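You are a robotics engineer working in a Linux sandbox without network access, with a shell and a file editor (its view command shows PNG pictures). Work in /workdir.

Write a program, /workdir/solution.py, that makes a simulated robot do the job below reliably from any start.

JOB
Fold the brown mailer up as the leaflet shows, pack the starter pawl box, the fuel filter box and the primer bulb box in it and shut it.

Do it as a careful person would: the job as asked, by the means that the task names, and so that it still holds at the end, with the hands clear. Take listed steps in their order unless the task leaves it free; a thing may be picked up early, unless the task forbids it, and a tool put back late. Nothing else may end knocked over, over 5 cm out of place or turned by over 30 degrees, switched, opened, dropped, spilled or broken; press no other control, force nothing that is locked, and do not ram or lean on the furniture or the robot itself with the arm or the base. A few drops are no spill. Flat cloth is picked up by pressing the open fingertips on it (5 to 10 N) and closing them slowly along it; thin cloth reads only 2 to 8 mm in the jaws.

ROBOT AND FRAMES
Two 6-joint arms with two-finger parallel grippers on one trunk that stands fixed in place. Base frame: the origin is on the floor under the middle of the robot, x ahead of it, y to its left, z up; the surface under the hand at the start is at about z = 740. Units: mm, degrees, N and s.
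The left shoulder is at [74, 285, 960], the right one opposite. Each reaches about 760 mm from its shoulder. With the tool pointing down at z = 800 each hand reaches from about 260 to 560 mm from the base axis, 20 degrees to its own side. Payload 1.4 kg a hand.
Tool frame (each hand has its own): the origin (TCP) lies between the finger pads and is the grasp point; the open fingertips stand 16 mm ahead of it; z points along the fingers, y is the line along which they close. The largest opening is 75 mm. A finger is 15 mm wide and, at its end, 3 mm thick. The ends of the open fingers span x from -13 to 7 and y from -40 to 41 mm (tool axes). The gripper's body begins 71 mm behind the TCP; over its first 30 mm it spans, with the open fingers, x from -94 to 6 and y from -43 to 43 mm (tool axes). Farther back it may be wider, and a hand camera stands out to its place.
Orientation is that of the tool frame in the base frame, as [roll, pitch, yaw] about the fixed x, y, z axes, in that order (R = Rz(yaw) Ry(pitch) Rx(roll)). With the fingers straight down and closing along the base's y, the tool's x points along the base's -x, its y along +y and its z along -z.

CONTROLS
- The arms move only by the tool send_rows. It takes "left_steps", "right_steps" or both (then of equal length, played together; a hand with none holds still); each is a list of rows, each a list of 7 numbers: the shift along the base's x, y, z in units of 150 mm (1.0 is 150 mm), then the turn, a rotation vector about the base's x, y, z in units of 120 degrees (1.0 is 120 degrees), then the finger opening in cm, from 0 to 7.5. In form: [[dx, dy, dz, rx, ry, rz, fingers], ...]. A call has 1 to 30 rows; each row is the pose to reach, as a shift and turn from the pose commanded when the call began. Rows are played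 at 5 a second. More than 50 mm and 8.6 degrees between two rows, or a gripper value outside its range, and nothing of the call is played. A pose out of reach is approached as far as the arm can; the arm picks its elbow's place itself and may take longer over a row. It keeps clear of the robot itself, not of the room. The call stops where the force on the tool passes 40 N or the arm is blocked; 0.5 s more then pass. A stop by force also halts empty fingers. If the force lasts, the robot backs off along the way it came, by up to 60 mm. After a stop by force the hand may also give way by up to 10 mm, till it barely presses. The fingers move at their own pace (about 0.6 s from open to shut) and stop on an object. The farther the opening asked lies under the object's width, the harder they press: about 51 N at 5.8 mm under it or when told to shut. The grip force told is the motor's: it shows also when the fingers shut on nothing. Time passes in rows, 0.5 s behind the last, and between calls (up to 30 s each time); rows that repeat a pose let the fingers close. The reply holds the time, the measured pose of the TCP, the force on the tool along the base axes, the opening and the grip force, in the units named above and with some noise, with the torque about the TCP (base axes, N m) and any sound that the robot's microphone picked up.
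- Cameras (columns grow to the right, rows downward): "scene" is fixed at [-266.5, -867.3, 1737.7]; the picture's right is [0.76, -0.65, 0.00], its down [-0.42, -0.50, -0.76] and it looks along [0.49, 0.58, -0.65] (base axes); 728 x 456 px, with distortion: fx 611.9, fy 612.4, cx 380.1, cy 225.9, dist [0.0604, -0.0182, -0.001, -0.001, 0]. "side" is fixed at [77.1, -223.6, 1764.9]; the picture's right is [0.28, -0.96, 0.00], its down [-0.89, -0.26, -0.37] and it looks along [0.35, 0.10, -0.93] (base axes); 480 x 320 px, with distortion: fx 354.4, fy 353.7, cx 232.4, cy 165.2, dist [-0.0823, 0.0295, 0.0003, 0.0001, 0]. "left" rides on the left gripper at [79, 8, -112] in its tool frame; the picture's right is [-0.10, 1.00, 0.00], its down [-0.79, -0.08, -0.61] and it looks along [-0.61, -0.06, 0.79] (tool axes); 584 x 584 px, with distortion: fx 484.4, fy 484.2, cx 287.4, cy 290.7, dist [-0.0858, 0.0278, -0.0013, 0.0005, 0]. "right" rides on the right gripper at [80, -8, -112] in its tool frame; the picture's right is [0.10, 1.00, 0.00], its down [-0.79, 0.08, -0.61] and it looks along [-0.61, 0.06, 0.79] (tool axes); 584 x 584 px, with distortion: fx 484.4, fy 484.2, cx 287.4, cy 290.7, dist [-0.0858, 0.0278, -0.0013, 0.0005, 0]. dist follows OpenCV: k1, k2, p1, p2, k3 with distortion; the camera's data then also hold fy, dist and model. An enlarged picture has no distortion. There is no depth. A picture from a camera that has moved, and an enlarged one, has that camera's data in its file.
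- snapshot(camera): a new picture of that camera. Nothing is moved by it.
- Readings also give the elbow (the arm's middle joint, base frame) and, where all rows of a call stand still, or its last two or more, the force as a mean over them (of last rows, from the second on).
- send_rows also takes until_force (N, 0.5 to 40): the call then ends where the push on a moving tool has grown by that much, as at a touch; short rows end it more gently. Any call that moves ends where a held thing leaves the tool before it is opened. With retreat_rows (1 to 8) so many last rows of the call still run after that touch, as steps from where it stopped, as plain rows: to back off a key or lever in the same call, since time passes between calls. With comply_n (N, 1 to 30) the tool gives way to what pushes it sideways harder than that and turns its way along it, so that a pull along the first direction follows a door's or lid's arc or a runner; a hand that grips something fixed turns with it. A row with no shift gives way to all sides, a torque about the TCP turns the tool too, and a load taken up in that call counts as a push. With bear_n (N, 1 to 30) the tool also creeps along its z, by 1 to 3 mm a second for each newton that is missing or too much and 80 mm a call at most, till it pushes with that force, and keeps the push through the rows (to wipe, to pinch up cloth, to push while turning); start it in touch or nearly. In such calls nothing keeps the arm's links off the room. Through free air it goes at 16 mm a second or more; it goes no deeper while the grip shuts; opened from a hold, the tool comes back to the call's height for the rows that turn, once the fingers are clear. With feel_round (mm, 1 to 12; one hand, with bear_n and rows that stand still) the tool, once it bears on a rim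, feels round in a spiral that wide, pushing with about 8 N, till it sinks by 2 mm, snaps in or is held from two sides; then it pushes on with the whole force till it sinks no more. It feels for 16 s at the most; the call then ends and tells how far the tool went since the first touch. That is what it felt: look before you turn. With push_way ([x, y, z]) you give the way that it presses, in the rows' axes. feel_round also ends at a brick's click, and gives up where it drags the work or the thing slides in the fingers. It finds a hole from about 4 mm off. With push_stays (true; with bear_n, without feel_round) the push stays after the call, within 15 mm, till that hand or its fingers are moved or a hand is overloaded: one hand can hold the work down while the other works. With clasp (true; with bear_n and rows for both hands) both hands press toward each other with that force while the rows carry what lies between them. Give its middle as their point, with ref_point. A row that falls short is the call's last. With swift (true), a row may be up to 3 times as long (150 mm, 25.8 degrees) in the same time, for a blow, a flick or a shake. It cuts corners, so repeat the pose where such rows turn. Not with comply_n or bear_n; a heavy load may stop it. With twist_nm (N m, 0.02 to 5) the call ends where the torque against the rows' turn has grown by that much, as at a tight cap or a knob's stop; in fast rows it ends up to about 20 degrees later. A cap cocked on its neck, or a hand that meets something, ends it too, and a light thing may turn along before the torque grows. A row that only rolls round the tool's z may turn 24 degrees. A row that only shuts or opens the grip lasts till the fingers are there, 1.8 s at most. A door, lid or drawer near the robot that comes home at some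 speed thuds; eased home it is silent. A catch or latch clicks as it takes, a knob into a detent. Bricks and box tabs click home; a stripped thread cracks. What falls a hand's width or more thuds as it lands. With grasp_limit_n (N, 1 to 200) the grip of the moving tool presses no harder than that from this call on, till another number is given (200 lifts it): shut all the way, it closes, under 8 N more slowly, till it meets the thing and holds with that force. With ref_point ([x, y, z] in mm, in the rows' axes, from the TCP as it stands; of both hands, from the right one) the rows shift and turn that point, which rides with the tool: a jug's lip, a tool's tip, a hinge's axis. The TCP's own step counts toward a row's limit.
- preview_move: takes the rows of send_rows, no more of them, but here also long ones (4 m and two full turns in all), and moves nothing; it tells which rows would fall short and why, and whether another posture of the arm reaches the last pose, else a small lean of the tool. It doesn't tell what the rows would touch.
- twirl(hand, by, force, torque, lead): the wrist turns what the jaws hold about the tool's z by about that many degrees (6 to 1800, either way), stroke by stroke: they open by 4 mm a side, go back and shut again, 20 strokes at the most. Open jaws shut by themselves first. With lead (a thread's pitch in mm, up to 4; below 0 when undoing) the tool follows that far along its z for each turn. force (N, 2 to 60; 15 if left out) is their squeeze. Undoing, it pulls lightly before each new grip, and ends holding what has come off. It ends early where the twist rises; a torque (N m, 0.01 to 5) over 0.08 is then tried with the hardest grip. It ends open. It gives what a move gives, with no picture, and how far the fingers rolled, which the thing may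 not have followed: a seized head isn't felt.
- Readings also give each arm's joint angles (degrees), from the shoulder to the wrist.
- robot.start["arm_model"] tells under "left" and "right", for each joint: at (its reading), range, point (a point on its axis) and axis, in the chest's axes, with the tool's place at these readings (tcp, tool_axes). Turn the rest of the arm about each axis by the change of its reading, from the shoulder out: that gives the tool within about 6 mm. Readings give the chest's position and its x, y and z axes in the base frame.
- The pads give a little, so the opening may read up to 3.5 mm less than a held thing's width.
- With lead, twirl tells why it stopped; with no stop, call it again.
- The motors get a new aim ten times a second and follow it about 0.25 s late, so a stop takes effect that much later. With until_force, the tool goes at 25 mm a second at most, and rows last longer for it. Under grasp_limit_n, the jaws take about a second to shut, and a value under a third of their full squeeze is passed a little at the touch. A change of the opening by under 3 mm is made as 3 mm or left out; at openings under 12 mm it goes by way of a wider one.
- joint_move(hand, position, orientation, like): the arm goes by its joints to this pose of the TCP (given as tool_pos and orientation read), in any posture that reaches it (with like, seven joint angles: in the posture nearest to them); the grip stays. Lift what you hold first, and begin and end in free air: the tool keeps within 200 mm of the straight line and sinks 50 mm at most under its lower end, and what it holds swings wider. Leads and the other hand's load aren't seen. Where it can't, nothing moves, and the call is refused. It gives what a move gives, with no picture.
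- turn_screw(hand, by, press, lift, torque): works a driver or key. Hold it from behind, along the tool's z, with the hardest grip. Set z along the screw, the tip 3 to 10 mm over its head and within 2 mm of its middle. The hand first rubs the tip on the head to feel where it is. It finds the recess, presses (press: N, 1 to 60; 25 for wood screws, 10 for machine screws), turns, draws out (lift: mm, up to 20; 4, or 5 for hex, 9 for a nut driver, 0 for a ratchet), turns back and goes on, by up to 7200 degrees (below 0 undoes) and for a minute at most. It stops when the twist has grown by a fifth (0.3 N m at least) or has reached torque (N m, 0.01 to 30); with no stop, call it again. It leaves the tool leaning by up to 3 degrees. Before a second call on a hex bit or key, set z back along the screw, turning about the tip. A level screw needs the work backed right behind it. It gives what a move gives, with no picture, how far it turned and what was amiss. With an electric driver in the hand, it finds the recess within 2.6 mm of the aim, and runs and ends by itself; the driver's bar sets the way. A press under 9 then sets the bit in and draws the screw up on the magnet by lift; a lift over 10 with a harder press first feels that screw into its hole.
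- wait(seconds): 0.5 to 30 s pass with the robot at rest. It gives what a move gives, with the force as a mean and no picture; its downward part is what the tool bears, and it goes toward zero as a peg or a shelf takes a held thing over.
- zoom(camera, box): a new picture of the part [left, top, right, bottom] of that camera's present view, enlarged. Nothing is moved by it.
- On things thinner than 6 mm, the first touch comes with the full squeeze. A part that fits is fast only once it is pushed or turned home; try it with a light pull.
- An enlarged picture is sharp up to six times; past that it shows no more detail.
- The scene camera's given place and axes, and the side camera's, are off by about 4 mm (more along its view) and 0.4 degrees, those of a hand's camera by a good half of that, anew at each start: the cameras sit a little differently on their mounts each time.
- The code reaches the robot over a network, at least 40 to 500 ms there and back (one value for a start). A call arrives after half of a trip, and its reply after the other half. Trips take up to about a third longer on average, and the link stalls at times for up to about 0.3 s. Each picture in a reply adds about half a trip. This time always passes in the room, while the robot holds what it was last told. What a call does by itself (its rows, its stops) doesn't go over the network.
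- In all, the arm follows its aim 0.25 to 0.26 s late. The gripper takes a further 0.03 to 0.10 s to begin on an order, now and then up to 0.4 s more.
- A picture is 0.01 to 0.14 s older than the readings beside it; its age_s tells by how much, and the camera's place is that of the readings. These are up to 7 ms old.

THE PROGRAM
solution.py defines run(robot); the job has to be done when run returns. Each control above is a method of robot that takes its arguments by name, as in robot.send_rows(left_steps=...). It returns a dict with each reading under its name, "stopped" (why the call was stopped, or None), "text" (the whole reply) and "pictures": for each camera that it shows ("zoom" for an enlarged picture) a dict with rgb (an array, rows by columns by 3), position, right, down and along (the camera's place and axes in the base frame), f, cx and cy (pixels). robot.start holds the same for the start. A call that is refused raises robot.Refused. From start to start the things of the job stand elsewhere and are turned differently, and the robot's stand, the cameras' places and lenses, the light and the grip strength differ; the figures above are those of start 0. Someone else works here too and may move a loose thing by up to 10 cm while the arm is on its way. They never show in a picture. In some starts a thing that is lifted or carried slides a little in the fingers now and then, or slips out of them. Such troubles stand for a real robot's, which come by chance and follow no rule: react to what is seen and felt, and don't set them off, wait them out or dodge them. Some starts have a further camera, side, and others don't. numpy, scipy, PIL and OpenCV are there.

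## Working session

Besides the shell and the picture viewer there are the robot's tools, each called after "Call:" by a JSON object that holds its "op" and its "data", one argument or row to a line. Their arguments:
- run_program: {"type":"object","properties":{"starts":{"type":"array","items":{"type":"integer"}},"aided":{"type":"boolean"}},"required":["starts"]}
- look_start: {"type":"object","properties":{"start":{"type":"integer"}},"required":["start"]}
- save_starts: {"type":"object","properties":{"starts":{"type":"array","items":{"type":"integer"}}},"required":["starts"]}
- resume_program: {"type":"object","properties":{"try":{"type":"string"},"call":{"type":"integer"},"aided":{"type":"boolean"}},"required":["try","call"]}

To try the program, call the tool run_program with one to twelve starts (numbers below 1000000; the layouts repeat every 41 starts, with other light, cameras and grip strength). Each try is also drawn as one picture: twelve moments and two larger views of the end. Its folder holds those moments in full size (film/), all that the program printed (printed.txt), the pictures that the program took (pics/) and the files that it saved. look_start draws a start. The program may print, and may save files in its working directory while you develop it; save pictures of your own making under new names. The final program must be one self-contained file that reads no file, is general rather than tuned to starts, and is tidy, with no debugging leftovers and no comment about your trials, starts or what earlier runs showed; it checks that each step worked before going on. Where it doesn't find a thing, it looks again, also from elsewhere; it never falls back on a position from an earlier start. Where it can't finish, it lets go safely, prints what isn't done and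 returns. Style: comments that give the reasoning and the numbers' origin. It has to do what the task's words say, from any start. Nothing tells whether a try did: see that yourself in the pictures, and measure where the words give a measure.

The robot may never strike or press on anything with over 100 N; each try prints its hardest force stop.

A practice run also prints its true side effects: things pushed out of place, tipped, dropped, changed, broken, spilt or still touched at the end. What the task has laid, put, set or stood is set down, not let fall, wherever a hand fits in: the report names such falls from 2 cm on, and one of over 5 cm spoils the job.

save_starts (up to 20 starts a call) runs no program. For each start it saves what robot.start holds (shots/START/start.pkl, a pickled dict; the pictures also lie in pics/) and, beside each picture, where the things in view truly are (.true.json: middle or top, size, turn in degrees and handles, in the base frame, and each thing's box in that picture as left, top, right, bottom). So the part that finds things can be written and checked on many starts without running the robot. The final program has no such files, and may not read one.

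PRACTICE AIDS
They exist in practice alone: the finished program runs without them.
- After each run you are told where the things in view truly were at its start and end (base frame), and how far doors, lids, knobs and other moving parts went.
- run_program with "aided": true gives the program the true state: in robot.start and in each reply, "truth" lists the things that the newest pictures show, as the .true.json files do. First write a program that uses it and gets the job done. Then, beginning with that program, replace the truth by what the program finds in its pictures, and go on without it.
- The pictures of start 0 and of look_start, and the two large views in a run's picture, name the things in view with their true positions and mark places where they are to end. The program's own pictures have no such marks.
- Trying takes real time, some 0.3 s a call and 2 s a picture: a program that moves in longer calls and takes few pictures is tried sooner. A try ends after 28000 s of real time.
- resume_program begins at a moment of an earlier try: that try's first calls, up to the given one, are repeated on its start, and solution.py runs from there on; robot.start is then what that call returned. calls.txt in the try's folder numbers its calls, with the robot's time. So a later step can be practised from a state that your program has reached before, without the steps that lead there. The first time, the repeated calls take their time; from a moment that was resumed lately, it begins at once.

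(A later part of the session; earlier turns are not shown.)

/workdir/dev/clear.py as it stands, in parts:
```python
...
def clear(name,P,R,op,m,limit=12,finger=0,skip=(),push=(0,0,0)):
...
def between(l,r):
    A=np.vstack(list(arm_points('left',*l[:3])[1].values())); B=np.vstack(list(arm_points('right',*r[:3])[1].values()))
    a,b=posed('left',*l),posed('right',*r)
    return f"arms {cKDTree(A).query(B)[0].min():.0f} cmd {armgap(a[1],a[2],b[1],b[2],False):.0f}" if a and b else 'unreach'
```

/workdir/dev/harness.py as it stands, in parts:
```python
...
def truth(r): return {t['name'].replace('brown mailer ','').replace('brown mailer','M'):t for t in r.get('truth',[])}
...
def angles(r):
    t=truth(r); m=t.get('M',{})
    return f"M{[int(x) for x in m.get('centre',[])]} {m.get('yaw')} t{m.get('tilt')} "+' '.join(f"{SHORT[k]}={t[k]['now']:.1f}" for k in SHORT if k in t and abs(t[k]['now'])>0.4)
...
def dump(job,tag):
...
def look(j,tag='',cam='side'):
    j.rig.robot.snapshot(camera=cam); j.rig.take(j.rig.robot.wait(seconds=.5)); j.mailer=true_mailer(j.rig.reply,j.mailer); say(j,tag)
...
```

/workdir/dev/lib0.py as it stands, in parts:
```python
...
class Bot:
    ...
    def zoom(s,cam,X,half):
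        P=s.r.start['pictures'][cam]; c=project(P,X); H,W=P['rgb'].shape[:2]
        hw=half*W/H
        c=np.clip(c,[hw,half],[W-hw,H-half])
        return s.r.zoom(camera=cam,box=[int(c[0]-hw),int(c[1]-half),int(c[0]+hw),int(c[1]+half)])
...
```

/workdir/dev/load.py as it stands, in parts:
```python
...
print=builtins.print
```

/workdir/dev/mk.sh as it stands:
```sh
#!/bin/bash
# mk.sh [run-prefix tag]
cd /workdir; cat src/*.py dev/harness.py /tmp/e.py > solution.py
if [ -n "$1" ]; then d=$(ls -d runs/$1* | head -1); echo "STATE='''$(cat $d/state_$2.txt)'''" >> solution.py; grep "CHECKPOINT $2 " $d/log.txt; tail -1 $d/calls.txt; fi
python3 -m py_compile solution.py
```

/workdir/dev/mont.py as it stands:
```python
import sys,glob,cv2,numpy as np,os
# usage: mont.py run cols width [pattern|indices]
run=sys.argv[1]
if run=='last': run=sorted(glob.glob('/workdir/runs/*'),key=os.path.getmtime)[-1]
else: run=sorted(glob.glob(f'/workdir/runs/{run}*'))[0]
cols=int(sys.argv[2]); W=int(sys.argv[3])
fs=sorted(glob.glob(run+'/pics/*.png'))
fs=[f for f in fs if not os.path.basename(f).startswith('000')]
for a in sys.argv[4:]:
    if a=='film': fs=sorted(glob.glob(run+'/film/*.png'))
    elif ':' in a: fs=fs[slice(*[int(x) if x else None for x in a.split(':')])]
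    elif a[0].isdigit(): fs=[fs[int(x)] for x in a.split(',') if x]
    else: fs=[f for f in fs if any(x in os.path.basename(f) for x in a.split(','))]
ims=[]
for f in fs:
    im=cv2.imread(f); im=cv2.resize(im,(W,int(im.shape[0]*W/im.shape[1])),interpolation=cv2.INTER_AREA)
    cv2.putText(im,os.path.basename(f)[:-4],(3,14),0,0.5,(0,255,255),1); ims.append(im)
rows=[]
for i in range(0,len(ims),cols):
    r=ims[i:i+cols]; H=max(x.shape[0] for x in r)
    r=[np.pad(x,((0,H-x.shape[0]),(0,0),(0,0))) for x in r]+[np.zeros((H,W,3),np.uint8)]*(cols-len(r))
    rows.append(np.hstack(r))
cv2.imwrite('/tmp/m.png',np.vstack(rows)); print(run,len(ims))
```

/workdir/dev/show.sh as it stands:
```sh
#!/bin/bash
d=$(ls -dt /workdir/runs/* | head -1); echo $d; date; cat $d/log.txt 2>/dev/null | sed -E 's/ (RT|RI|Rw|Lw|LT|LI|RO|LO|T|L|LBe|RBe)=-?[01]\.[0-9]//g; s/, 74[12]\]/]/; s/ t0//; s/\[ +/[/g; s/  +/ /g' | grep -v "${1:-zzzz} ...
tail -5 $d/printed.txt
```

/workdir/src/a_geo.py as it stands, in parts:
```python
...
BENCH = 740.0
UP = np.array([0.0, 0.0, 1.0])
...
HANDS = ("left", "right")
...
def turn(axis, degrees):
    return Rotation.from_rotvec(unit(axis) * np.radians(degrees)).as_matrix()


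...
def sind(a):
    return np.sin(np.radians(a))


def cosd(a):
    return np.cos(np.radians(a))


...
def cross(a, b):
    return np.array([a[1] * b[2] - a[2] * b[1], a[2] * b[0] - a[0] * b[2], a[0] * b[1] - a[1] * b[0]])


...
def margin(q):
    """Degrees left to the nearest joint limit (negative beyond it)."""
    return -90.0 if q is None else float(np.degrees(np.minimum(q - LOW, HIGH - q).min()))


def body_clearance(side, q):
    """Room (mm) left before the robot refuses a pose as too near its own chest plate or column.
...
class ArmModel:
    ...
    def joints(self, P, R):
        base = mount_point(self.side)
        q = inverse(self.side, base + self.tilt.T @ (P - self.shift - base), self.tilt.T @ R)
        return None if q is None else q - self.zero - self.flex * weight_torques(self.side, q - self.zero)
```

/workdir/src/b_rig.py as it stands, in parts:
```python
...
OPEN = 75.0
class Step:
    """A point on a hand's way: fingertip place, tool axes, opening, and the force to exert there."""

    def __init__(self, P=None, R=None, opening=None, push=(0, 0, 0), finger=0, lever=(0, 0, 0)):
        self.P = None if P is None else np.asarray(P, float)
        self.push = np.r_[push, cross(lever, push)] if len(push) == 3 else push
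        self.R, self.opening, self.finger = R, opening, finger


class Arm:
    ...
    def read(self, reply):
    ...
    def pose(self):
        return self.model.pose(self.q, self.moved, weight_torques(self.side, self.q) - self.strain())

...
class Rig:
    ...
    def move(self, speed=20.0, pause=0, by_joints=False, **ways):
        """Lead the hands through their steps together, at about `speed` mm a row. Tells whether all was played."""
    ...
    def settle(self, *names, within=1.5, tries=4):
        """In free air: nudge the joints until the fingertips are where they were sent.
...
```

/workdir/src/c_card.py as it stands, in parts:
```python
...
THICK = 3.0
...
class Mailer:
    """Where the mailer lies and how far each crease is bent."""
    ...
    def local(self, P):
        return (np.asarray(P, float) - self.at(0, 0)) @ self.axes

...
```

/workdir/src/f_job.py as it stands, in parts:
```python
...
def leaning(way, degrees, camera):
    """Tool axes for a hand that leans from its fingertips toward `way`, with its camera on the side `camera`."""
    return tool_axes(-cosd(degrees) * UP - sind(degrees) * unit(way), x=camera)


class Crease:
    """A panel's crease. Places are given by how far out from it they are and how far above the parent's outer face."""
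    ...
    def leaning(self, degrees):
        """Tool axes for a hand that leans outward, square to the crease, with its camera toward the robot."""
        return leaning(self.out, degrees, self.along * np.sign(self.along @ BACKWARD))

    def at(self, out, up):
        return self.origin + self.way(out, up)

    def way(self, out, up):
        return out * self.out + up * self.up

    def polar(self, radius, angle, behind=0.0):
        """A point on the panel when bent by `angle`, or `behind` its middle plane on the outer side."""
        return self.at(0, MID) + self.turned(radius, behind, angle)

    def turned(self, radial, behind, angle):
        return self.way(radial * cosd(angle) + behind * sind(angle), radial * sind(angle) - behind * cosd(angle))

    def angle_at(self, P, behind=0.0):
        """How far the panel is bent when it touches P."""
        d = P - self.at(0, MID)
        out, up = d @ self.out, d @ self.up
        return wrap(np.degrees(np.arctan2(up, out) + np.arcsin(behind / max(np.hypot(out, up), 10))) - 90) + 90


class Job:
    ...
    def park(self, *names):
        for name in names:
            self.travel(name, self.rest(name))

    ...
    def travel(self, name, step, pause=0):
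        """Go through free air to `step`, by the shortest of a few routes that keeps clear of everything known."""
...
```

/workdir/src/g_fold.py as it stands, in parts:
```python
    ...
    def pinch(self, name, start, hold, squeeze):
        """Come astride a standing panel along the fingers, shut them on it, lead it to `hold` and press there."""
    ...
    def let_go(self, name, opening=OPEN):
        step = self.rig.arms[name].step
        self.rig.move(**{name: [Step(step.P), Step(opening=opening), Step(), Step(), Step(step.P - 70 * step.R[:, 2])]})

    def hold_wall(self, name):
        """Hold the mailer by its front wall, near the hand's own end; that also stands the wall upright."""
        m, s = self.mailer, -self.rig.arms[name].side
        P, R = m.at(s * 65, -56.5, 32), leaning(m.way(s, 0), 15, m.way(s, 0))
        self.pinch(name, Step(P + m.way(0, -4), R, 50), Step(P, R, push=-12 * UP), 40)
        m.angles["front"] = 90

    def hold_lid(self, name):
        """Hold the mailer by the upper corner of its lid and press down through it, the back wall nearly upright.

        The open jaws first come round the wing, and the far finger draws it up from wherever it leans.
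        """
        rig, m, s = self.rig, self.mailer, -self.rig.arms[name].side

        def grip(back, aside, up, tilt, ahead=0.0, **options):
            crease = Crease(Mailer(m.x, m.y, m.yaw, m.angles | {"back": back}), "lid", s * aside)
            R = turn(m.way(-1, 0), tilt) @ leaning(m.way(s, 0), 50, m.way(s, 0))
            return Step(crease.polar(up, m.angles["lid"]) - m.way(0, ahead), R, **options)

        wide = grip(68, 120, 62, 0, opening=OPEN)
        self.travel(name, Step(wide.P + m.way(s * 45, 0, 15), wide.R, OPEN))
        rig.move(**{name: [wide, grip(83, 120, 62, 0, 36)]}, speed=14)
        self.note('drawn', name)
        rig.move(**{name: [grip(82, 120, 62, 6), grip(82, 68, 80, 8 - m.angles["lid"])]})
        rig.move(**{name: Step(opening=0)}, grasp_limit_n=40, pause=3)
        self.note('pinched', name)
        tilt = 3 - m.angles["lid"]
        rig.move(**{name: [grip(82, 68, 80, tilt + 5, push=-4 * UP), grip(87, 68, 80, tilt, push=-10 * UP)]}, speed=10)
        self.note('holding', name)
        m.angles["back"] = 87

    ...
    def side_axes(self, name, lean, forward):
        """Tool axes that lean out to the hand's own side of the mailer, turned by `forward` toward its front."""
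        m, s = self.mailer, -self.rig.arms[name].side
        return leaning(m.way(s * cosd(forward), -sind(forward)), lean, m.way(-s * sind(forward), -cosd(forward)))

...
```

Call:
{"op": "resume_program", "data": {
  "try": "068_start2",
  "call": 310,
  "aided": true
}}

```text
start 2: the program ran to its end; ended at 637 s after 15 calls; force stops 0; side effects: none; picture: runs/069_start2/film.png
truly, at the start (base frame, mm): brown mailer middle [376.0, -56.0, 741.0], turned 164.0 degrees; starter pawl box middle [261.0, 216.0, 751.0], turned 105.0 degrees; brown mailer inside top [375.0, -60.0, 743.0], turned 164.0 degrees; fuel filter box middle [390.0, 234.0, 752.0], turned -103.0 degrees; primer bulb box middle [212.0, -384.0, 750.0], turned -133.0 degrees; brown mailer right front ear middle [285.0, 60.0, 741.0], turned to -0.0 degrees (shut 90.0, open 0.0); brown mailer back wall middle [352.0, -141.0, 741.0], turned to -0.0 degrees (shut 90.0, open 0.0); brown mailer lid middle [328.0, -224.0, 741.0], turned to -0.0 degrees (shut 90.0, open 0.0); brown mailer right back ear middle [237.0, -106.0, 741.0], turned to 0.0 degrees (shut 90.0, open 0.0); brown mailer right lid wing middle [222.0, -194.0, 741.0], turned to 0.0 degrees (shut 90.0, open 0.0); brown mailer front wall middle [400.0, 28.0, 741.0], turned to 0.0 degrees (shut 90.0, open 0.0); brown mailer right outer wall middle [251.0, -20.0, 741.0], turned to -0.0 degrees (shut 90.0, open 0.0); brown mailer tuck flap middle [305.0, -303.0, 741.0], turned to -0.0 degrees (shut 90.0, open 0.0); brown mailer right wall top middle [217.0, -11.0, 741.0], turned to 0.0 degrees (shut 90.0, open 0.0); brown mailer right inner wall middle [185.0, -1.0, 741.0], turned to 0.0 degrees (shut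 90.0, open 0.0); brown mailer left lid wing middle [434.0, -255.0, 741.0], turned to 0.0 degrees (shut 90.0, open 0.0)
truly, at the end (base frame, mm): brown mailer middle [396.0, 4.0, 742.0], turned -90.0 degrees; starter pawl box middle [308.0, 466.0, 751.0], turned 105.0 degrees; brown mailer inside top [400.0, 4.0, 743.0], turned -90.0 degrees; fuel filter box middle [418.0, 472.0, 752.0], turned -103.0 degrees; primer bulb box middle [212.0, -384.0, 750.0], turned -133.0 degrees; brown mailer left lid wing middle [457.0, 114.0, 860.0], turned to 0.1 degrees (shut 90.0, open 0.0); brown mailer left wall top middle [396.0, 99.0, 804.0], turned to 94.9 degrees (shut 90.0, open 0.0); brown mailer right lid wing middle [456.0, -107.0, 860.0], turned to 1.0 degrees (shut 90.0, open 0.0); brown mailer right wall top middle [396.0, -91.0, 805.0], turned to 86.5 degrees (shut 90.0, open 0.0); brown mailer right front ear middle [364.0, -91.0, 772.0], turned to 89.5 degrees (shut 90.0, open 0.0); brown mailer right outer wall middle [396.0, -95.0, 773.0], turned to 89.6 degrees (shut 90.0, open 0.0); brown mailer right inner wall middle [396.0, -88.0, 774.0], turned to 92.9 degrees (shut 90.0, open 0.0)
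truly, parts that move: brown mailer right front ear turns from 90 (shut) to 0 (open) degrees: -0 at the start, -0 to 89.5 on the way, 89.5 at the end; brown mailer back wall turns from 90 (shut) to 0 (open) degrees: -0 at the start, -0 to 89.3 on the way, 89.3 at the end; brown mailer lid turns from 90 (shut) to 0 (open) degrees: -0 at the start, -3.9 to 0.3 on the way, -3 at the end; brown mailer right back ear turns from 90 (shut) to 0 (open) degrees: 0 at the start, 0 to 0 on the way, 0 at the end; brown mailer right lid wing turns from 90 (shut) to 0 (open) degrees: 0 at the start, 0 to 1.1 on the way, 1 at the end; brown mailer front wall turns from 90 (shut) to 0 (open) degrees: 0 at the start, 0 to 90.2 on the way, 90.2 at the end; brown mailer right outer wall turns from 90 (shut) to 0 (open) degrees: -0 at the start, -0 to 89.8 on the way, 89.6 at the end; brown mailer tuck flap turns from 90 (shut) to 0 (open) degrees: -0 at the start, -1 to -0 on the way, -1 at the end
```

```bash
cd /workdir && dev/show.sh; nproc; free -g | head -2
```

```text
/workdir/runs/069_start2
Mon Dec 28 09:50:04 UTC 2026
low l [-82.4 -22.2 18.5] miss [2.9 1.8 3.5] F[-0.1 0.5 -1.4] o32 M[395, 5] -91.0 F=90.2 B=87.7 RO=89.6 RT=86.5 RI=92.8 LO=89.0 LT=97.9 LI=57.6 RFe=89.5 LBe=89.4
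hard G58.2 o8.4 l [-91.5 -21. 17.9] miss [2.8 3. 0.9] F[0. 0.2 -1. ] o8 M[396, 4] -90.0 F=89.6 B=86.6 RO=89.6 RT=86.5 RI=92.9 LO=89.8 LT=74.3 LI=105.9 RFe=89.5 LBe=89.5
pinched G3.2 o9.5 l [-91.7 -20.9 17.8] miss [2.6 3.1 0.8] F[0. 0.1 -0.8] o10 M[396, 4] -90.0 F=89.8 B=87.5 RO=89.6 RT=86.5 RI=92.9 LO=89.7 LT=78.5 LI=101.8 RFe=89.5 LBe=89.5
slid l [-90.4 -22. 9.2] miss [3.9 2. -0.8] F[-0.4 -0. -10.1] o10 M[396, 4] -90.0 F=89.8 B=89.0 RO=89.6 RT=86.5 RI=92.9 LO=89.7 LT=80.8 LI=99.6 RFe=89.5 LBe=89.5 heard: click, click
released l [-90.4 -22.5 8.7] miss [-0.1 -0.5 -0.5] F[-0.1 0. 0.1] o24 M[396, 4] -90.0 F=89.9 B=89.1 RO=89.6 RT=86.5 RI=92.9 LO=89.6 LT=80.9 LI=98.4 RFe=89.5 LBe=89.5
above l [-88.7 -11.7 80.7] miss [-0.3 -1.7 -1.3] F[-0.3 -0.5 1.6] o0 M[396, 4] -90.0 F=90.0 L=-3.0 RO=89.6 RT=86.5 RI=92.9 LO=89.6 LT=80.9 LI=98.4 RFe=89.5 LBe=89.5
pressed l [-86.4 -9.8 67.9] miss [1.9 0.2 1.9] F[0.1 0.6 -18.4] o0 M[396, 4] -90.0 F=90.1 L=-3.0 RO=89.6 RT=86.5 RI=92.9 LO=89.6 LT=95.0 LI=85.4 RFe=89.5 LBe=89.5
travel left 0.0 2 [2.1 124.4]
travel right 0.0 1 [33.7 122.4]
end M[396, 4] -90.0 RO=89.6 RT=86.5 RI=92.9 LO=89.6 LT=94.9 LI=85.4 RFe=89.5
CHECKPOINT tray clock 636.1 calls 15
2
               total        used        free      shared  buff/cache   available
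Mem:               3           0           3           0           0           3
```

```bash
cd /workdir && ls runs/069_start2/pics pics; tail -2 runs/069_start2/calls.txt; python3 dev/mont.py last 2 600; grep -l . runs/00[2-4]*/calls.txt; ls runs/002_start0/pics runs/003_start2/pics | head -40
```

```text
pics:

runs/069_start2/pics:
369_scene.json
369_scene.png
381_side.json
381_side.png
383_zoom.json
383_zoom.png
324 636.1 s wait
325 636.6 s zoom
/workdir/runs/069_start2 3
runs/002_start0/calls.txt
runs/003_start2/calls.txt
runs/004_start12/calls.txt
runs/002_start0/pics:
000_left.json
000_left.png
000_right.json
000_right.png
000_scene.json
000_scene.png
000_side.json
000_side.png
001_zoom.json
001_zoom.png
002_zoom.json
002_zoom.png
003_zoom.json
003_zoom.png
004_zoom.json
004_zoom.png
005_zoom.json
005_zoom.png
006_zoom.json
006_zoom.png

runs/003_start2/pics:
000_left.json
000_left.png
000_right.json
000_right.png
000_scene.json
000_scene.png
000_side.json
000_side.png
001_zoom.json
001_zoom.png
002_zoom.json
002_zoom.png
003_zoom.json
003_zoom.png
004_zoom.json
004_zoom.png
005_zoom.json
```

View /tmp/m.png

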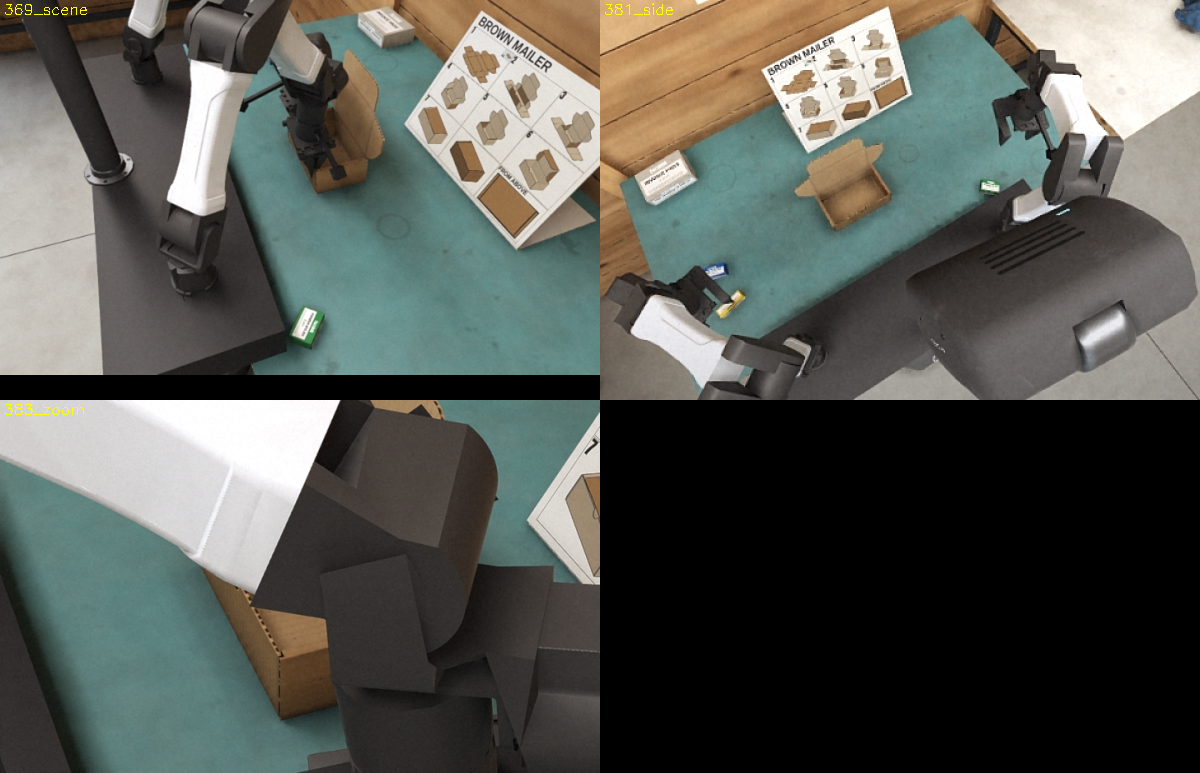

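```bash
cd /workdir && cat dev/load.py && python3 - <<'E'
s=open('src/g_fold.py').read()
old=s[s.index('    def hold_wall('):s.index('    def hold_lid(')]
new='''    def hold_wall(self, name, low=False):
        """Hold the mailer by its front wall, near the hand's own end; that also stands the wall upright.

        A low hand leans far out and leaves the room over the mailer to the other one.
        """
        m, s = self.mailer, -self.rig.arms[name].side
        aside, up, lean, force = (56, 44, 40, 9) if low else (65, 32, 15, 12)
        P, R = m.at(s * aside, -56.5, up), leaning(m.way(s, 0), lean, m.way(s, 0))
        self.pinch(name, Step(P + m.way(0, -4 * (not low)), R, 26 if low else 50), Step(P, R, push=-force * UP), 40)
        m.angles["front"] = 90

'''
open('src/g_fold.py','w').write(s.replace(old,new))
open('src/h_lid.py','w').write('''
    # ------------------------------------------------------------ the lid

    def fold_tuck(self, name):
        """Bend the tuck flap right over, so that it springs back to about a right angle.

        Pushed from behind, the lid would give way before the flap. So the hand pinches the flap and turns it, pressing
        down through the lid; once the flap is level, the upper finger pushes it on.
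        """
        rig, m, s = self.rig, self.mailer, -self.rig.arms[name].side
        crease = Crease(m, "tuck", s * 50)
        upright = leaning(m.way(s, 0), 45, m.way(s, 0))

        def axes(angle):
            return turn(m.way(1, 0), angle + m.angles["lid"] + m.angles["back"] - 90) @ upright

        self.travel(name, Step(crease.polar(24, 0) - 55 * axes(0)[:, 2], axes(0), 50))
        rig.move(**{name: Step(crease.polar(24, 0))})
        rig.move(**{name: Step(opening=0)}, grasp_limit_n=45, pause=3)
        self.note('pinched', name)
        for angle, back in ((0, 0), (15, 2), (30, 3), (50, 2.5), (70, 2), (90, 1.7)):
            rig.move(**{name: Step(crease.polar(24, angle), axes(angle), push=m.way(0, back, -4), moment=m.way(back * 110, 0))}, speed=18)
            self.note(f'turn {angle}', name)
        upper = np.sign(axes(90)[2, 1])
        rig.move(**{name: [Step(crease.polar(24, 88, 1.5), opening=36, finger=upper), Step(), Step()]})
        self.note('opened', name)
        for angle, tilt, force in ((88, 80, 3.5), (105, 70, 3.5), (125, 60, 3.5), (145, 55, 3.5), (165, 55, 3.5), (180, 55, 4), (190, 55, 4.5)):
            rig.move(**{name: Step(crease.polar(42, angle, 3), axes(tilt), push=crease.turned(0, -force, angle), finger=upper)}, speed=14)
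            self.note(f'push {angle}', name)
        rig.move(**{name: [Step(crease.polar(44, a, 3), finger=upper) for a in (150, 120)] + [Step(crease.polar(52, 90, 3), finger=upper),
                                                                                              Step(crease.polar(95, 80, 3), finger=upper)]})
        m.angles["tuck"] = 88
        self.note('done', name)

    def fold_wing(self, name):
        """Push a wing round until it lies against the lid; it springs back to about a right angle."""
        rig, m = self.rig, self.mailer
        wing = "wing" + ("R" if name == "right" else "L")
        crease = Crease(m, wing, 160)
        path = [Step(crease.polar(33, a, 7), self.side_axes(name, 62, np.interp(a, [0, 70, 165], [5, 15, 55])), push=crease.turned(0, -f, a))
                for a, f in ((-15, 0), (10, 3), (35, 5), (60, 4), (85, 3), (110, 3), (135, 3), (160, 3), (180, 3.5), (192, 4.5))]
        start = crease.at(36, -25)
        self.travel(name, Step(start + 45 * crease.out + 15 * UP, path[0].R, 0))
        rig.move(**{name: Step(start)})
        self.note('start', name)
        for step in path:
            rig.move(**{name: step}, speed=12)
            self.note(f'{wing} {crease.angle_at(rig.arms[name].pose()[0], 7):.0f}', name)
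        rig.move(**{name: [Step(crease.polar(35, 150, 7)), Step(crease.polar(50, 125, 7)), Step(crease.polar(75, 115, 7)), Step(crease.polar(120, 95, 7) + 30 * UP)]})
        m.angles[wing] = 90
        self.note('done', name)
''')
s=open('src/b_rig.py').read()
s=s.replace('''push=(0, 0, 0), finger=0, lever=(0, 0, 0)):''','''push=(0, 0, 0), finger=0, moment=(0, 0, 0)):''').replace("np.r_[push, cross(lever, push)]","np.r_[push, moment]")
open('src/b_rig.py','w').write(s)
E
grep -n "lever" src/*.py; cat > /tmp/c.py <<'E'
exec(open('/workdir/dev/clear.py').read())
A=dict(front=90,back=89,lid=-2,outerR=90,topR=90,innerR=90,outerL=90,topL=90,innerL=90,frontearR=90,frontearL=90,backearR=90,backearL=90)
for X in (396,):
  m=Mailer(X,4,-90,A)
  for name,other in(('right','left'),):
    s=1 if name=='right' else -1
    hold=(m.at(-s*56,-56.5,44),leaning(m.way(-s,0),40,m.way(-s,0)),2,-9*UP)
    print('hold',clear(other,*hold[:3],m,push=hold[3]))
    def both(P,R,op,f=0,push=(0,0,0)):
        h=(P-f*op/2*R[:,1],R,op,push); return between(*((hold,h) if name=='right' else (h,hold)))
    c=Crease(m,'tuck',s*50); up=leaning(m.way(s,0),45,m.way(s,0)); axes=lambda a: turn(m.way(1,0),a-3)@up
    print('pre',clear(name,c.polar(24,0)-55*axes(0)[:,2],axes(0),50,m))
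    for a in(0,30,60,90,100):
        mm=Mailer(X,4,-90,A|{'tuck':a}); print('turn',a,clear(name,c.polar(24,a),axes(a),3,mm,skip=['tuck']),both(c.polar(24,a),axes(a),3))
    u=np.sign(axes(90)[2,1])
    for a,t in((88,80),(105,70),(125,60),(145,55),(165,55)):
        mm=Mailer(X,4,-90,A|{'tuck':a}); print('push',a,clear(name,c.polar(42,a,3),axes(t),36,mm,finger=u),both(c.polar(42,a,3),axes(t),36,u))
    c=Crease(m,'wingR',160)
    sa=lambda lean,f: leaning(m.way(s*cosd(f),-sind(f)),lean,m.way(-s*sind(f),-cosd(f)))
    for a in(-15,10,35,60,85,110,135,160,175):
        R=sa(62,np.interp(a,[0,70,165],[5,15,55])); mm=Mailer(X,4,-90,A|{'tuck':88,'wingR':max(a,0)})
        print('wing',a,clear(name,c.polar(33,a,7),R,0,mm),both(c.polar(33,a,7),R,0))
    for L,T in((0,88),(15,88),(30,90),(45,100),(55,112),(65,115),(72,112)):
      for pitch,cam in((0,1),(15,1),(0,-1)):
        mm=Mailer(X,4,-90,A|{'tuck':T,'wingR':90,'wingL':90,'lid':L}); c=Crease(m,'lid',s*30)
        R=leaning(m.way(s,0),pitch,m.way(s*cam,0)); f=np.sign(R[:,1]@m.way(0,1)); P=c.polar(72,L,1.5)
        print('shut',L,pitch,cam,clear(name,P,R,75 if L<40 else 45,mm,finger=f,skip=['lid','tuck']),both(P,R,75 if L<40 else 45,f))
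  for name in HANDS:
    for u,op,tilt in((-49,42,-10),(-3,34,0),(46,48,10)):
      for pitch in(32,36,40):
        R=turn(m.way(0,-1),tilt)@leaning(m.way(0,-1),pitch,m.way(0,-1))
        print('pack',name,u,pitch,clear(name,m.at(u,12,11),R,op,m))
E
python3 /tmp/c.py
```

```text
import glob,os,builtins
exec(compile(''.join(open(_f).read() for _f in sorted(glob.glob('/workdir/src/*.py'))+['/workdir/dev/harness.py']),'all','exec'))
print=builtins.print
hold m44/42 b85 front:0(f+ x-1 z0..-32) outerL:11(f+ x7 z-38..-44) topL:6(f+ x7 z-38..-42) innerL:6(f+ x7 z-36..-40) frontearL:10(f+ x7 z-36..-40)
pre m19/19 b284 
turn 0 m32/32 b267  arms 115 cmd 150
turn 30 m55/55 b223  arms 104 cmd 132
turn 60 m28/28 b154  arms 85 cmd 118
turn 90 m-8/-8 b40  arms 51 cmd 90
turn 100 m-26/-26 b16  arms 51 cmd 87
push 88 m4/4 b49 tuck:1(f- x5 z0..-6) arms 54 cmd 86
push 105 m16/16 b73 tuck:0(f- x6 z0..-4) arms 56 cmd 87
push 125 m20/20 b99 tuck:0(f- x6 z0..-4) arms 55 cmd 90
push 145 m24/24 b112 tuck:0(f- x6 z0..-4) arms 53 cmd 91
push 165 m26/26 b113 lid:6(f- x7 z0..0) tuck:0(f- x6 z0..-8) arms 51 cmd 91
wing -15 m27/27 b200 wingR:3(f+ x7 z-30..-38) arms 177 cmd 222
wing 10 m27/27 b183 wingR:0(f+ x7 z0..-28) arms 172 cmd 219
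wing 35 m29/29 b163 wingR:0(f+ x7 z0..-6) arms 162 cmd 210
wing 60 m31/31 b146 wingR:0(f+ x7 z0..0) arms 150 cmd 197
wing 85 m37/37 b127 wingR:1(f+ x7 z0..0) arms 135 cmd 181
wing 110 m34/34 b114 wingR:3(f+ x7 z0..0) arms 122 cmd 163
wing 135 m29/29 b110 wingR:4(f+ x0 z0..0) arms 110 cmd 138
wing 160 m27/27 b112 lid:12(f+ x-7 z0..-2) wingR:3(f+ x-6 z0..0) arms 72 cmd 101
wing 175 m28/28 b114 lid:4(f+ x-7 z0..-2) tuck:4(rack x5 z-74..-74) wingR:1(f+ x-7 z0..-2) arms 61 cmd 91
shut 0 0 1 m10/10 b208  arms 2 cmd 19
shut 0 15 1 m27/27 b208  arms 24 cmd 44
shut 0 0 -1 m-5/-5 b208  arms 3 cmd 41
shut 15 0 1 m14/14 b190  arms 0 cmd 20
shut 15 15 1 m30/30 b190  arms 25 cmd 48
shut 15 0 -1 m-6/-6 b190  arms 4 cmd 37
shut 30 0 1 m18/18 b171  arms 1 cmd 20
shut 30 15 1 m34/34 b172  arms 23 cmd 50
shut 30 0 -1 m-7/-7 b171  arms 9 cmd 32
shut 45 0 1 m20/20 b167  arms 1 cmd 16
shut 45 15 1 m36/36 b167  arms 15 cmd 45
shut 45 0 -1 m-8/-8 b167  arms 8 cmd 25
shut 55 0 1 m23/23 b155  arms 1 cmd 12
shut 55 15 1 m39/39 b156  arms 9 cmd 40
shut 55 0 -1 m-8/-8 b155  arms 12 cmd 22
shut 65 0 1 m26/26 b145  arms 0 cmd 3
shut 65 15 1 m42/42 b145  arms 4 cmd 32
shut 65 0 -1 m-9/-9 b145  arms 15 cmd 19
shut 72 0 1 m28/28 b139  arms 0 cmd -1
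shut 72 15 1 m44/44 b139  arms 0 cmd 27
shut 72 0 -1 m-9/-9 b139  arms 15 cmd 18
pack left -49 32 m60/60 b80 floor:0(f- x7 z0..0) lid:0(f+ x-96 z-64..-66) outerL:11(f+ x7 z-58..-62) topL:5(f+ x6 z-58..-62) innerL:4(f+ x7 z-58..-60) frontearL:9(f+ x7 z-52..-60) wingL:11(f+ x-94 z-62..-66)
pack left -49 36 m57/57 b76 floor:0(f- x7 z0..-0) front:11(rack x8 z-86..-86) lid:6(f- x-96 z-64..-64) outerL:10(f+ x6 z-58..-64) topL:5(f+ x6 z-60..-66) innerL:3(f+ x6 z-58..-64) frontearL:7(f+ x7 z-58..-60)
pack left -49 40 m54/54 b72 floor:0(f- x7 z0..0) front:6(rack x8 z-86..-86) outerL:10(f+ x6 z-58..-68) topL:4(f+ x5 z-60..-70) innerL:3(f+ x6 z-58..-66) frontearL:6(f+ x7 z-58..-64)
pack left -3 32 m65/65 b80 floor:4(f+ x7 z0..-0) lid:0(f+ x-96 z-64..-66)
pack left -3 36 m63/63 b76 floor:4(f+ x7 z-0..-0) lid:7(f+ x-96 z-64..-64)
pack left -3 40 m60/60 b73 floor:4(f+ x7 z0..0) front:9(rack x8 z-80..-86)
pack left 46 32 m63/63 b80 floor:0(f+ x7 z0..-0) lid:0(f+ x-96 z-64..-66) outerR:11(f- x7 z-58..-62) topR:5(f- x7 z-58..-62) innerR:4(f- x7 z-58..-60) frontearR:10(f- x7 z-52..-60) wingR:11(f- x-94 z-62..-66)
pack left 46 36 m62/62 b76 floor:0(f+ x7 z0..-0) front:10(rack x8 z-86..-86) lid:6(f+ x-96 z-64..-64) outerR:10(f- x6 z-58..-64) topR:5(f- x6 z-60..-64) innerR:3(f- x6 z-58..-62) frontearR:8(f- x7 z-56..-60)
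pack left 46 40 m60/60 b73 floor:0(f+ x7 z0..-2) front:6(rack x8 z-86..-91) outerR:10(f- x6 z-58..-68) topR:4(f- x5 z-60..-68) innerR:3(f- x6 z-58..-66) frontearR:6(f- x7 z-58..-62)
pack right -49 32 m62/62 b80 floor:0(f- x7 z0..0) lid:0(f+ x-96 z-64..-66) outerL:11(f+ x7 z-58..-62) topL:5(f+ x6 z-58..-62) innerL:4(f+ x7 z-58..-60) frontearL:9(f+ x7 z-52..-60) wingL:11(f+ x-94 z-62..-66)
pack right -49 36 m61/61 b76 floor:0(f- x7 z0..-0) front:11(rack x8 z-86..-86) lid:6(f- x-96 z-64..-64) outerL:10(f+ x6 z-58..-64) topL:5(f+ x6 z-60..-66) innerL:3(f+ x6 z-58..-64) frontearL:7(f+ x7 z-58..-60)
pack right -49 40 m59/59 b73 floor:0(f- x7 z0..0) front:6(rack x8 z-86..-86) outerL:10(f+ x6 z-58..-68) topL:4(f+ x5 z-60..-70) innerL:3(f+ x6 z-58..-66) frontearL:6(f+ x7 z-58..-64)
pack right -3 32 m63/63 b80 floor:4(f+ x7 z0..-0) lid:0(f+ x-96 z-64..-66)
pack right -3 36 m62/62 b76 floor:4(f+ x7 z-0..-0) lid:7(f+ x-96 z-64..-64)
pack right -3 40 m59/59 b73 floor:4(f+ x7 z0..0) front:9(rack x8 z-80..-86)
pack right 46 32 m59/59 b80 floor:0(f+ x7 z0..-0) lid:0(f+ x-96 z-64..-66) outerR:11(f- x7 z-58..-62) topR:5(f- x7 z-58..-62) innerR:4(f- x7 z-58..-60) frontearR:10(f- x7 z-52..-60) wingR:11(f- x-94 z-62..-66)
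pack right 46 36 m57/57 b76 floor:0(f+ x7 z0..-0) front:10(rack x8 z-86..-86) lid:6(f+ x-96 z-64..-64) outerR:10(f- x6 z-58..-64) topR:5(f- x6 z-60..-64) innerR:3(f- x6 z-58..-62) frontearR:8(f- x7 z-56..-60)
pack right 46 40 m54/54 b72 floor:0(f+ x7 z0..-2) front:6(rack x8 z-86..-91) outerR:10(f- x6 z-58..-68) topR:4(f- x5 z-60..-68) innerR:3(f- x6 z-58..-66) frontearR:6(f- x7 z-58..-62)
```

```bash
cd /workdir && cat > /tmp/c.py <<'E'
exec(open('/workdir/dev/clear.py').read())
A=dict(front=90,back=89,lid=-2,outerR=90,topR=90,innerR=90,outerL=90,topL=90,innerL=90,frontearR=90,frontearL=90,backearR=90,backearL=90)
for X in (400,):
  m=Mailer(X,4,-90,A)
  for name,other in(('right','left'),):
    s=1 if name=='right' else -1
    hold=(m.at(-s*56,-56.5,44),leaning(m.way(-s,0),40,m.way(-s,0)),2,-9*UP)
    def both(P,R,op,f=0,push=(0,0,0)):
        h=(P-f*op/2*R[:,1],R,op,push); return between(*((hold,h) if name=='right' else (h,hold)))
    W=A|{'wingR':90,'wingL':90}
    for tilt in(15,30,45,55):
      c=Crease(m,'tuck',s*45); up=leaning(m.way(s,0),tilt,m.way(s,0)); axes=lambda a: turn(m.way(1,0),a-3)@up
      print('pre',tilt,clear(name,c.polar(24,0)-45*axes(0)[:,2],axes(0),50,m))
      for a in(0,70,80):
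        mm=Mailer(X,4,-90,W|{'tuck':a}); print('  turn',a,clear(name,c.polar(24,a),axes(a),3,mm,skip=['tuck']),both(c.polar(24,a),axes(a),3))
    c=Crease(m,'tuck',s*35); R=leaning(m.way(s,0),20,m.way(s,0)); f=np.sign(R[:,1]@m.way(0,-1))
    for a in(30,60,90,130,170):
        mm=Mailer(X,4,-90,W|{'tuck':a}); op=45*sind(a)+8; print('push',a,clear(name,c.polar(45,a,3),R,op,mm,finger=f),both(c.polar(45,a,3),R,op,f))
    c=Crease(m,'wingR',160)
    for lean,cam in((65,1),(50,-1),(62,-1)):
      R=leaning(m.way(s,0),lean,m.way(s*cam,0)); f=np.sign(R[:,1]@m.way(0,-1))
      for a in(0,45,90,135,175):
        mm=Mailer(X,4,-90,A|{'wingR':a}); op=34*sind(a)+8
        print('wing',lean,cam,a,clear(name,c.polar(34,a,3),R,op,mm,finger=f),both(c.polar(34,a,3),R,op,f))
E
python3 /tmp/c.py
```

```text
pre 15 UNREACH 
  turn 0 UNREACH  unreach
  turn 70 m37/37 b131  arms 16 cmd 50
  turn 80 m29/29 b82  arms 2 cmd 40
pre 30 m4/4 b289 
  turn 0 m16/16 b271  arms 86 cmd 126
  turn 70 m28/28 b121  arms 40 cmd 77
  turn 80 m20/20 b77  arms 25 cmd 66
pre 45 m21/21 b284 
  turn 0 m31/31 b270  arms 112 cmd 146
  turn 70 m23/23 b115  arms 66 cmd 102
  turn 80 m13/13 b77  arms 52 cmd 94
pre 55 m30/30 b281 
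  turn 0 m36/36 b270  arms 113 cmd 154
  turn 70 m23/23 b115  arms 82 cmd 120
  turn 80 m11/11 b81 wingR:11(f+ x7 z-44..-54) arms 70 cmd 112
push 30 m4/4 b273 tuck:0(f+ x2 z-0..-10) arms 61 cmd 105
push 60 m12/12 b258 tuck:0(f+ x4 z-0..-4) arms 51 cmd 91
push 90 m19/19 b246 lid:7(f- x7 z-0..-0) tuck:0(f+ x5 z-0..-0) arms 40 cmd 76
push 130 m25/25 b239 lid:3(f- x-5 z-8..-30) tuck:0(f+ x7 z-0..-0) arms 34 cmd 63
push 170 m27/27 b242 lid:1(f- x-11 z-24..-50) tuck:1(f+ x-11 z-0..-48) arms 38 cmd 66
wing 65 1 0 m23/23 b236 wingR:0(f+ x-12 z0..-36) arms 174 cmd 214
wing 65 1 45 m24/24 b224 wingR:0(f+ x-8 z0..-14) arms 155 cmd 198
wing 65 1 90 m25/25 b217 lid:6(f- x-7 z0..-6) wingR:0(f+ x-7 z0..-2) arms 130 cmd 173
wing 65 1 135 m26/26 b220 lid:1(f- x-46 z-40..-48) tuck:1(f- x-91 z-62..-62) wingR:0(f+ x-6 z0..0) arms 114 cmd 152
wing 65 1 175 m27/27 b229 lid:0(f- x-44 z-40..-58) tuck:0(f- x-76 z-50..-72) wingR:1(f- x-37 z-48..-54) arms 115 cmd 150
wing 50 -1 0 m25/25 b236 wingR:0(f- x1 z0..-32) arms 172 cmd 218
wing 50 -1 45 m23/23 b223 wingR:0(f- x5 z0..-10) arms 154 cmd 202
wing 50 -1 90 m18/18 b216 lid:6(f+ x5 z0..-6) wingR:0(f- x6 z0..-4) arms 129 cmd 176
wing 50 -1 135 m12/12 b219 lid:3(f+ x5 z-14..-38) wingR:0(f- x6 z0..-2) arms 112 cmd 155
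wing 50 -1 175 m10/10 b228 lid:2(f+ x5 z-30..-52) wingR:1(f- x2 z0..-50) arms 116 cmd 153
wing 62 -1 0 m26/26 b234 wingR:0(f- x0 z0..-26) arms 173 cmd 222
wing 62 -1 45 m25/25 b221 wingR:0(f- x5 z0..-8) arms 154 cmd 206
wing 62 -1 90 m18/18 b214 lid:6(f+ x6 z0..-4) wingR:0(f- x6 z0..-2) arms 129 cmd 180
wing 62 -1 135 m11/11 b217 lid:3(f+ x4 z0..-30) wingR:0(f- x7 z0..-2) arms 113 cmd 159
wing 62 -1 175 m8/8 b227 lid:2(f+ x4 z-14..-44) wingR:1(f- x-1 z0..-6) arms 116 cmd 157
```

```bash
cd /workdir && cat > src/h_lid.py <<'E'

    # ------------------------------------------------------------ the lid

    def crimp(self, name, crease, R, radius, path):
        """Lead a flap round with one fingertip while the other finger stays behind the lid, then squeeze the two flat.

        `path` lists the flap's angle and the force it takes there. The flap springs back to about a right angle.
        """
        rig = self.rig
        front = np.sign(R[:, 1] @ crease.up)
        for angle, force in path:
            rig.move(**{name: Step(crease.polar(radius, angle, 3), R, max(20, radius * sind(angle) + 9), crease.turned(0, -force, angle), front)}, speed=14)
            self.note(f'push {angle}', name)
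        flat = crease.at(-radius, THICK)
        rig.move(**{name: [Step(flat), Step(flat, opening=0)]}, grasp_limit_n=30, pause=4)
        self.note(f'crimped {rig.arms[name].gap}', name)
        rig.move(**{name: [Step(flat + 14 * crease.up, opening=40), Step(flat + 30 * crease.up, opening=OPEN)]}, pause=1)
        self.note('opened', name)
        rig.move(**{name: Step(flat + 30 * crease.up - 70 * R[:, 2])})

    def fold_wing(self, name):
        rig, m, s = self.rig, self.mailer, -self.rig.arms[name].side
        wing = "wing" + ("R" if name == "right" else "L")
        crease, R = Crease(m, wing, 162), leaning(m.way(s, 0), 68, m.way(s, 0))
        start = crease.at(34, -36)
        self.travel(name, Step(start - 35 * R[:, 2], R, 20))
        rig.move(**{name: Step(start)})
        self.note('start', name)
        self.crimp(name, crease, R, 34, ((-20, 0), (5, 2), (30, 4), (55, 4), (80, 3), (105, 3), (130, 2), (150, 1)))
        m.angles[wing] = 90
        self.note('done', name)

    def fold_tuck(self, name):
        """Pushed from behind, the lid would give way before the tuck flap. So the hand first pinches the flap and turns it."""
        rig, m, s = self.rig, self.mailer, -self.rig.arms[name].side
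        crease = Crease(m, "tuck", s * 45)

        def axes(angle):
            return turn(m.way(1, 0), angle + m.angles["lid"] + m.angles["back"] - 90) @ leaning(m.way(s, 0), 45, m.way(s, 0))

        self.travel(name, Step(crease.polar(24, 0) - 55 * axes(0)[:, 2], axes(0), 50))
        rig.move(**{name: Step(crease.polar(24, 0))})
        rig.move(**{name: Step(opening=0)}, grasp_limit_n=45, pause=3)
        self.note('pinched', name)
        for angle, back in ((0, 0), (15, 2), (30, 3), (50, 2.5), (75, 2)):
            rig.move(**{name: Step(crease.polar(24, angle), axes(angle), push=m.way(0, back, -3), moment=m.way(back * 110, 0))}, speed=18)
            self.note(f'turn {angle}', name)
        rig.move(**{name: [Step(crease.polar(24, 45), axes(45)), Step(opening=36), Step(), Step(crease.polar(24, 45) - 60 * axes(45)[:, 2])]})
        m.angles["tuck"] = 35
        self.note('released', name)
        crease, R = Crease(m, "tuck", s * 35), leaning(m.way(s, 0), 25, m.way(s, 0))
        self.travel(name, Step(crease.polar(47, 8, 3), R, 20, finger=np.sign(R[:, 1] @ crease.up)))
        self.crimp(name, crease, R, 44, ((25, 0), (45, 1.5), (65, 3), (85, 4), (105, 4), (125, 3), (145, 1.5)))
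        m.angles["tuck"] = 88
        self.note('done', name)
E
cat > src/e_box.py <<'E'


# ---------------------------------------------------------------- the parts boxes

class Box:
    """A parts box lying on a face: its middle, the heading of its long side, and its length, width and height."""

    def __init__(self, x, y, yaw, size, base=BENCH):
        self.centre, self.yaw, self.size = np.array([x, y, base + size[2] / 2]), yaw, np.array(size, float)
        self.axes = turn(UP, yaw)

    def points(self):
        grid = np.mgrid[-.5:.5:7j, -.5:.5:3j, -.5:.5:3j].reshape(3, -1).T
        return self.centre + (grid * self.size) @ self.axes.T

    def grip(self, pitch, end):
        """Fingertip pose that holds the box across its width, the hand leaning toward one end with its camera."""
        way = end * self.axes[:, 0]
        return self.centre - 8 * sind(pitch) * way + (5 + 6 * sind(pitch) - self.size[2] / 2) * UP, leaning(way, pitch, way)
E
cat > src/i_pack.py <<'E'

    # ------------------------------------------------------------ the boxes

    def pick(self, name, key, pitch, end):
        rig, box = self.rig, self.boxes[key]
        P, R = box.grip(pitch, end)
        self.travel(name, Step(P + 55 * UP, R, min(OPEN, box.size[1] + 28)))
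        rig.move(**{name: Step(P + 25 * UP)})
        rig.settle(name)
        rig.move(**{name: Step(P)}, speed=12)
        rig.move(**{name: Step(opening=0)}, grasp_limit_n=12, pause=4)
        self.note(f'gripped {rig.arms[name].gap}', name)
        del self.boxes[key]
        rig.move(**{name: Step(P + 30 * UP)})

    def pack(self, name, key, size, aside, tilt):
        rig, m, arm = self.rig, self.mailer, self.rig.arms[name]
        box = Box(*m.at(aside, 7)[:2], m.yaw - 90, size, BENCH + THICK)
        P, R = box.grip(37, 1)
        lean = turn(m.way(0, -1), tilt)
        P, R = box.centre + lean @ (P - box.centre) + abs(sind(tilt)) * size[1] / 2 * UP, lean @ R
        above = P + m.way(-.2 * aside, -10, 80)
        rig.move(**{name: [Step(above + m.way(-arm.side * 190, -20, -45), R), Step(above + m.way(-arm.side * 170, -20)), Step(above)]}, speed=30)
        self.note('above', name)
        rig.move(**{name: Step(P + m.way(-.1 * aside, -3, 25))})
        rig.settle(name)
        self.note('in', name)
        rig.move(**{name: [Step(P + 4 * UP), Step(P, push=-1.5 * UP)]}, speed=10, pause=1)
        self.note('down', name)
        rig.move(**{name: Step(P, opening=size[1] + 8)}, pause=2)
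        self.note('open', name)
        rig.move(**{name: [Step(P + m.way(0, -6, 28)), Step(above + 20 * UP)]})
        self.note('out', name)
E
cat > /tmp/e.py <<'E'
SIZES={'starter pawl box':(85,26,22),'fuel filter box':(70,34,24),'primer bulb box':(60,40,20)}
def bx(j):
    t=truth(j.rig.reply); print({k[:6]:(j.mailer.local(t[k]['centre']),t[k].get('yaw'),t[k].get('tilt')) for k in SIZES if k in t})
def experiment(robot,j,g,m):
    m.angles.update(back=89,lid=-3)
    j.boxes={'starter pawl box':Box(308,466,105,SIZES['starter pawl box']),'fuel filter box':Box(418,472,-103,SIZES['fuel filter box']),'primer bulb box':Box(212,-384,-133,SIZES['primer bulb box'])}
    for name,key,aside,tilt in(('left','fuel filter box',-49,-9),('left','starter pawl box',-3,0),('right','primer bulb box',46,9)):
        b=j.boxes[key]; arm=g.arms[name]
        def merit(c):
            q=arm.model.joints(*b.grip(*c)); return -99 if q is None else min(margin(q),body_clearance(arm.side,q))
        print([merit((37,e)) for e in(1,-1)])
        end=max((1,-1),key=lambda e:merit((37,e)))
        if merit((37,end))<5:
            end=max((1,-1),key=lambda e:merit((0,e))); j.pick(name,key,0,end)
            b=Box(400,-430,-20,SIZES[key]); end=max((1,-1),key=lambda e:merit((0,e))); P,R=b.grip(0,end)
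            g.move(**{name:[Step(P+30*UP,R),Step(P)]},speed=25); g.move(**{name:[Step(opening=66),Step(),Step(),Step(P+60*UP)]}); j.boxes[key]=b; end=-1
        j.pick(name,key,37,end); j.pack(name,key,SIZES[key],aside,tilt)
        if key[0]!='f': j.park(name)
        look(j); bx(j)
    dump(j,'packed'); peek2=robot.zoom(camera='side',box=[130,90,250,190]); m=j.mailer
    j.hold_wall('left'); j.fold_wing('right'); look(j); j.hold_wall('right',True); j.let_go('left',40); j.fold_wing('left'); look(j); dump(j,'wings')
    j.fold_tuck('left'); look(j); dump(j,'tuck'); robot.zoom(camera='side',box=[130,90,250,190])
E
dev/mk.sh 069 tray; python3 dev/dry.py 069
```

```text
CHECKPOINT tray clock 636.1 calls 15
325 636.6 s zoom
[51.26997589193933, -25.243736746472212]
travel left 0.0 1 [124.4  42.7]
 M[396, 4, 742] -90.0 t0 RO=89.6 RT=86.5 RI=92.9 LO=89.6 LT=94.9 LI=85.4 RFe=89.5 Rw=1.0
{'starte': (array([-462.,  -88.,   11.]), 105.0, 0), 'fuel f': (array([-468.,   22.,   12.]), -103.0, 0), 'primer': (array([ 388., -184.,   10.]), -133.0, 0)}
[-10.067930477328046, 36.83430047003984]
travel left 0.0 2 [29.2 42. ]
travel left 0.0 2 [ 29.6 124.4]
 M[396, 4, 742] -90.0 t0 RO=89.6 RT=86.5 RI=92.9 LO=89.6 LT=94.9 LI=85.4 RFe=89.5 Rw=1.0
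{'starte': (array([-462.,  -88.,   11.]), 105.0, 0), 'fuel f': (array([-468.,   22.,   12.]), -103.0, 0), 'primer': (array([ 388., -184.,   10.]), -133.0, 0)}
[np.float64(-39.06790766841209), -11.880096062512884]
travel right 0.0 1 [122.4   8.4]
NEAR BODY right -0.012140800853003952
NEAR BODY right -8.963240263526103
NEAR BODY right -3.8170938293138903
NEAR BODY right -8.166772897621058
NEAR BODY right -3.8170938293138903
NEAR BODY right -8.166772897621058
NEAR BODY right -10.098572866702597
NEAR BODY right -10.098572866702597
NEAR BODY right -3.278015956762715
travel right 0.0 1 [46.4 44.1]
travel right 0.0 2 [ 29.2 122.4]
 M[396, 4, 742] -90.0 t0 RO=89.6 RT=86.5 RI=92.9 LO=89.6 LT=94.9 LI=85.4 RFe=89.5 Rw=1.0
{'starte': (array([-462.,  -88.,   11.]), 105.0, 0), 'fuel f': (array([-468.,   22.,   12.]), -103.0, 0), 'primer': (array([ 388., -184.,   10.]), -133.0, 0)}
CHECKPOINT packed clock 752.0999999999996 calls 74
travel left 0.0 1 [124.4  26.1]
travel right 0.0 1 [122.4  11.5]
 M[396, 4, 742] -90.0 t0 RO=89.6 RT=86.5 RI=92.9 LO=89.6 LT=94.9 LI=85.4 RFe=89.5 Rw=1.0
travel right -1.8 2 [-5.  22.9]
travel left -2.7 3 [35.2 16.6]
 M[396, 4, 742] -90.0 t0 RO=89.6 RT=86.5 RI=92.9 LO=89.6 LT=94.9 LI=85.4 RFe=89.5 Rw=1.0
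CHECKPOINT wings clock 813.7000000000002 calls 114
travel left 0.0 1 [-5.7 37.2]
travel left -1.1 2 [21.6 12. ]
 M[396, 4, 742] -90.0 t0 RO=89.6 RT=86.5 RI=92.9 LO=89.6 LT=94.9 LI=85.4 RFe=89.5 Rw=1.0
CHECKPOINT tuck clock 846.9000000000003 calls 136

calls 137 time 211
```

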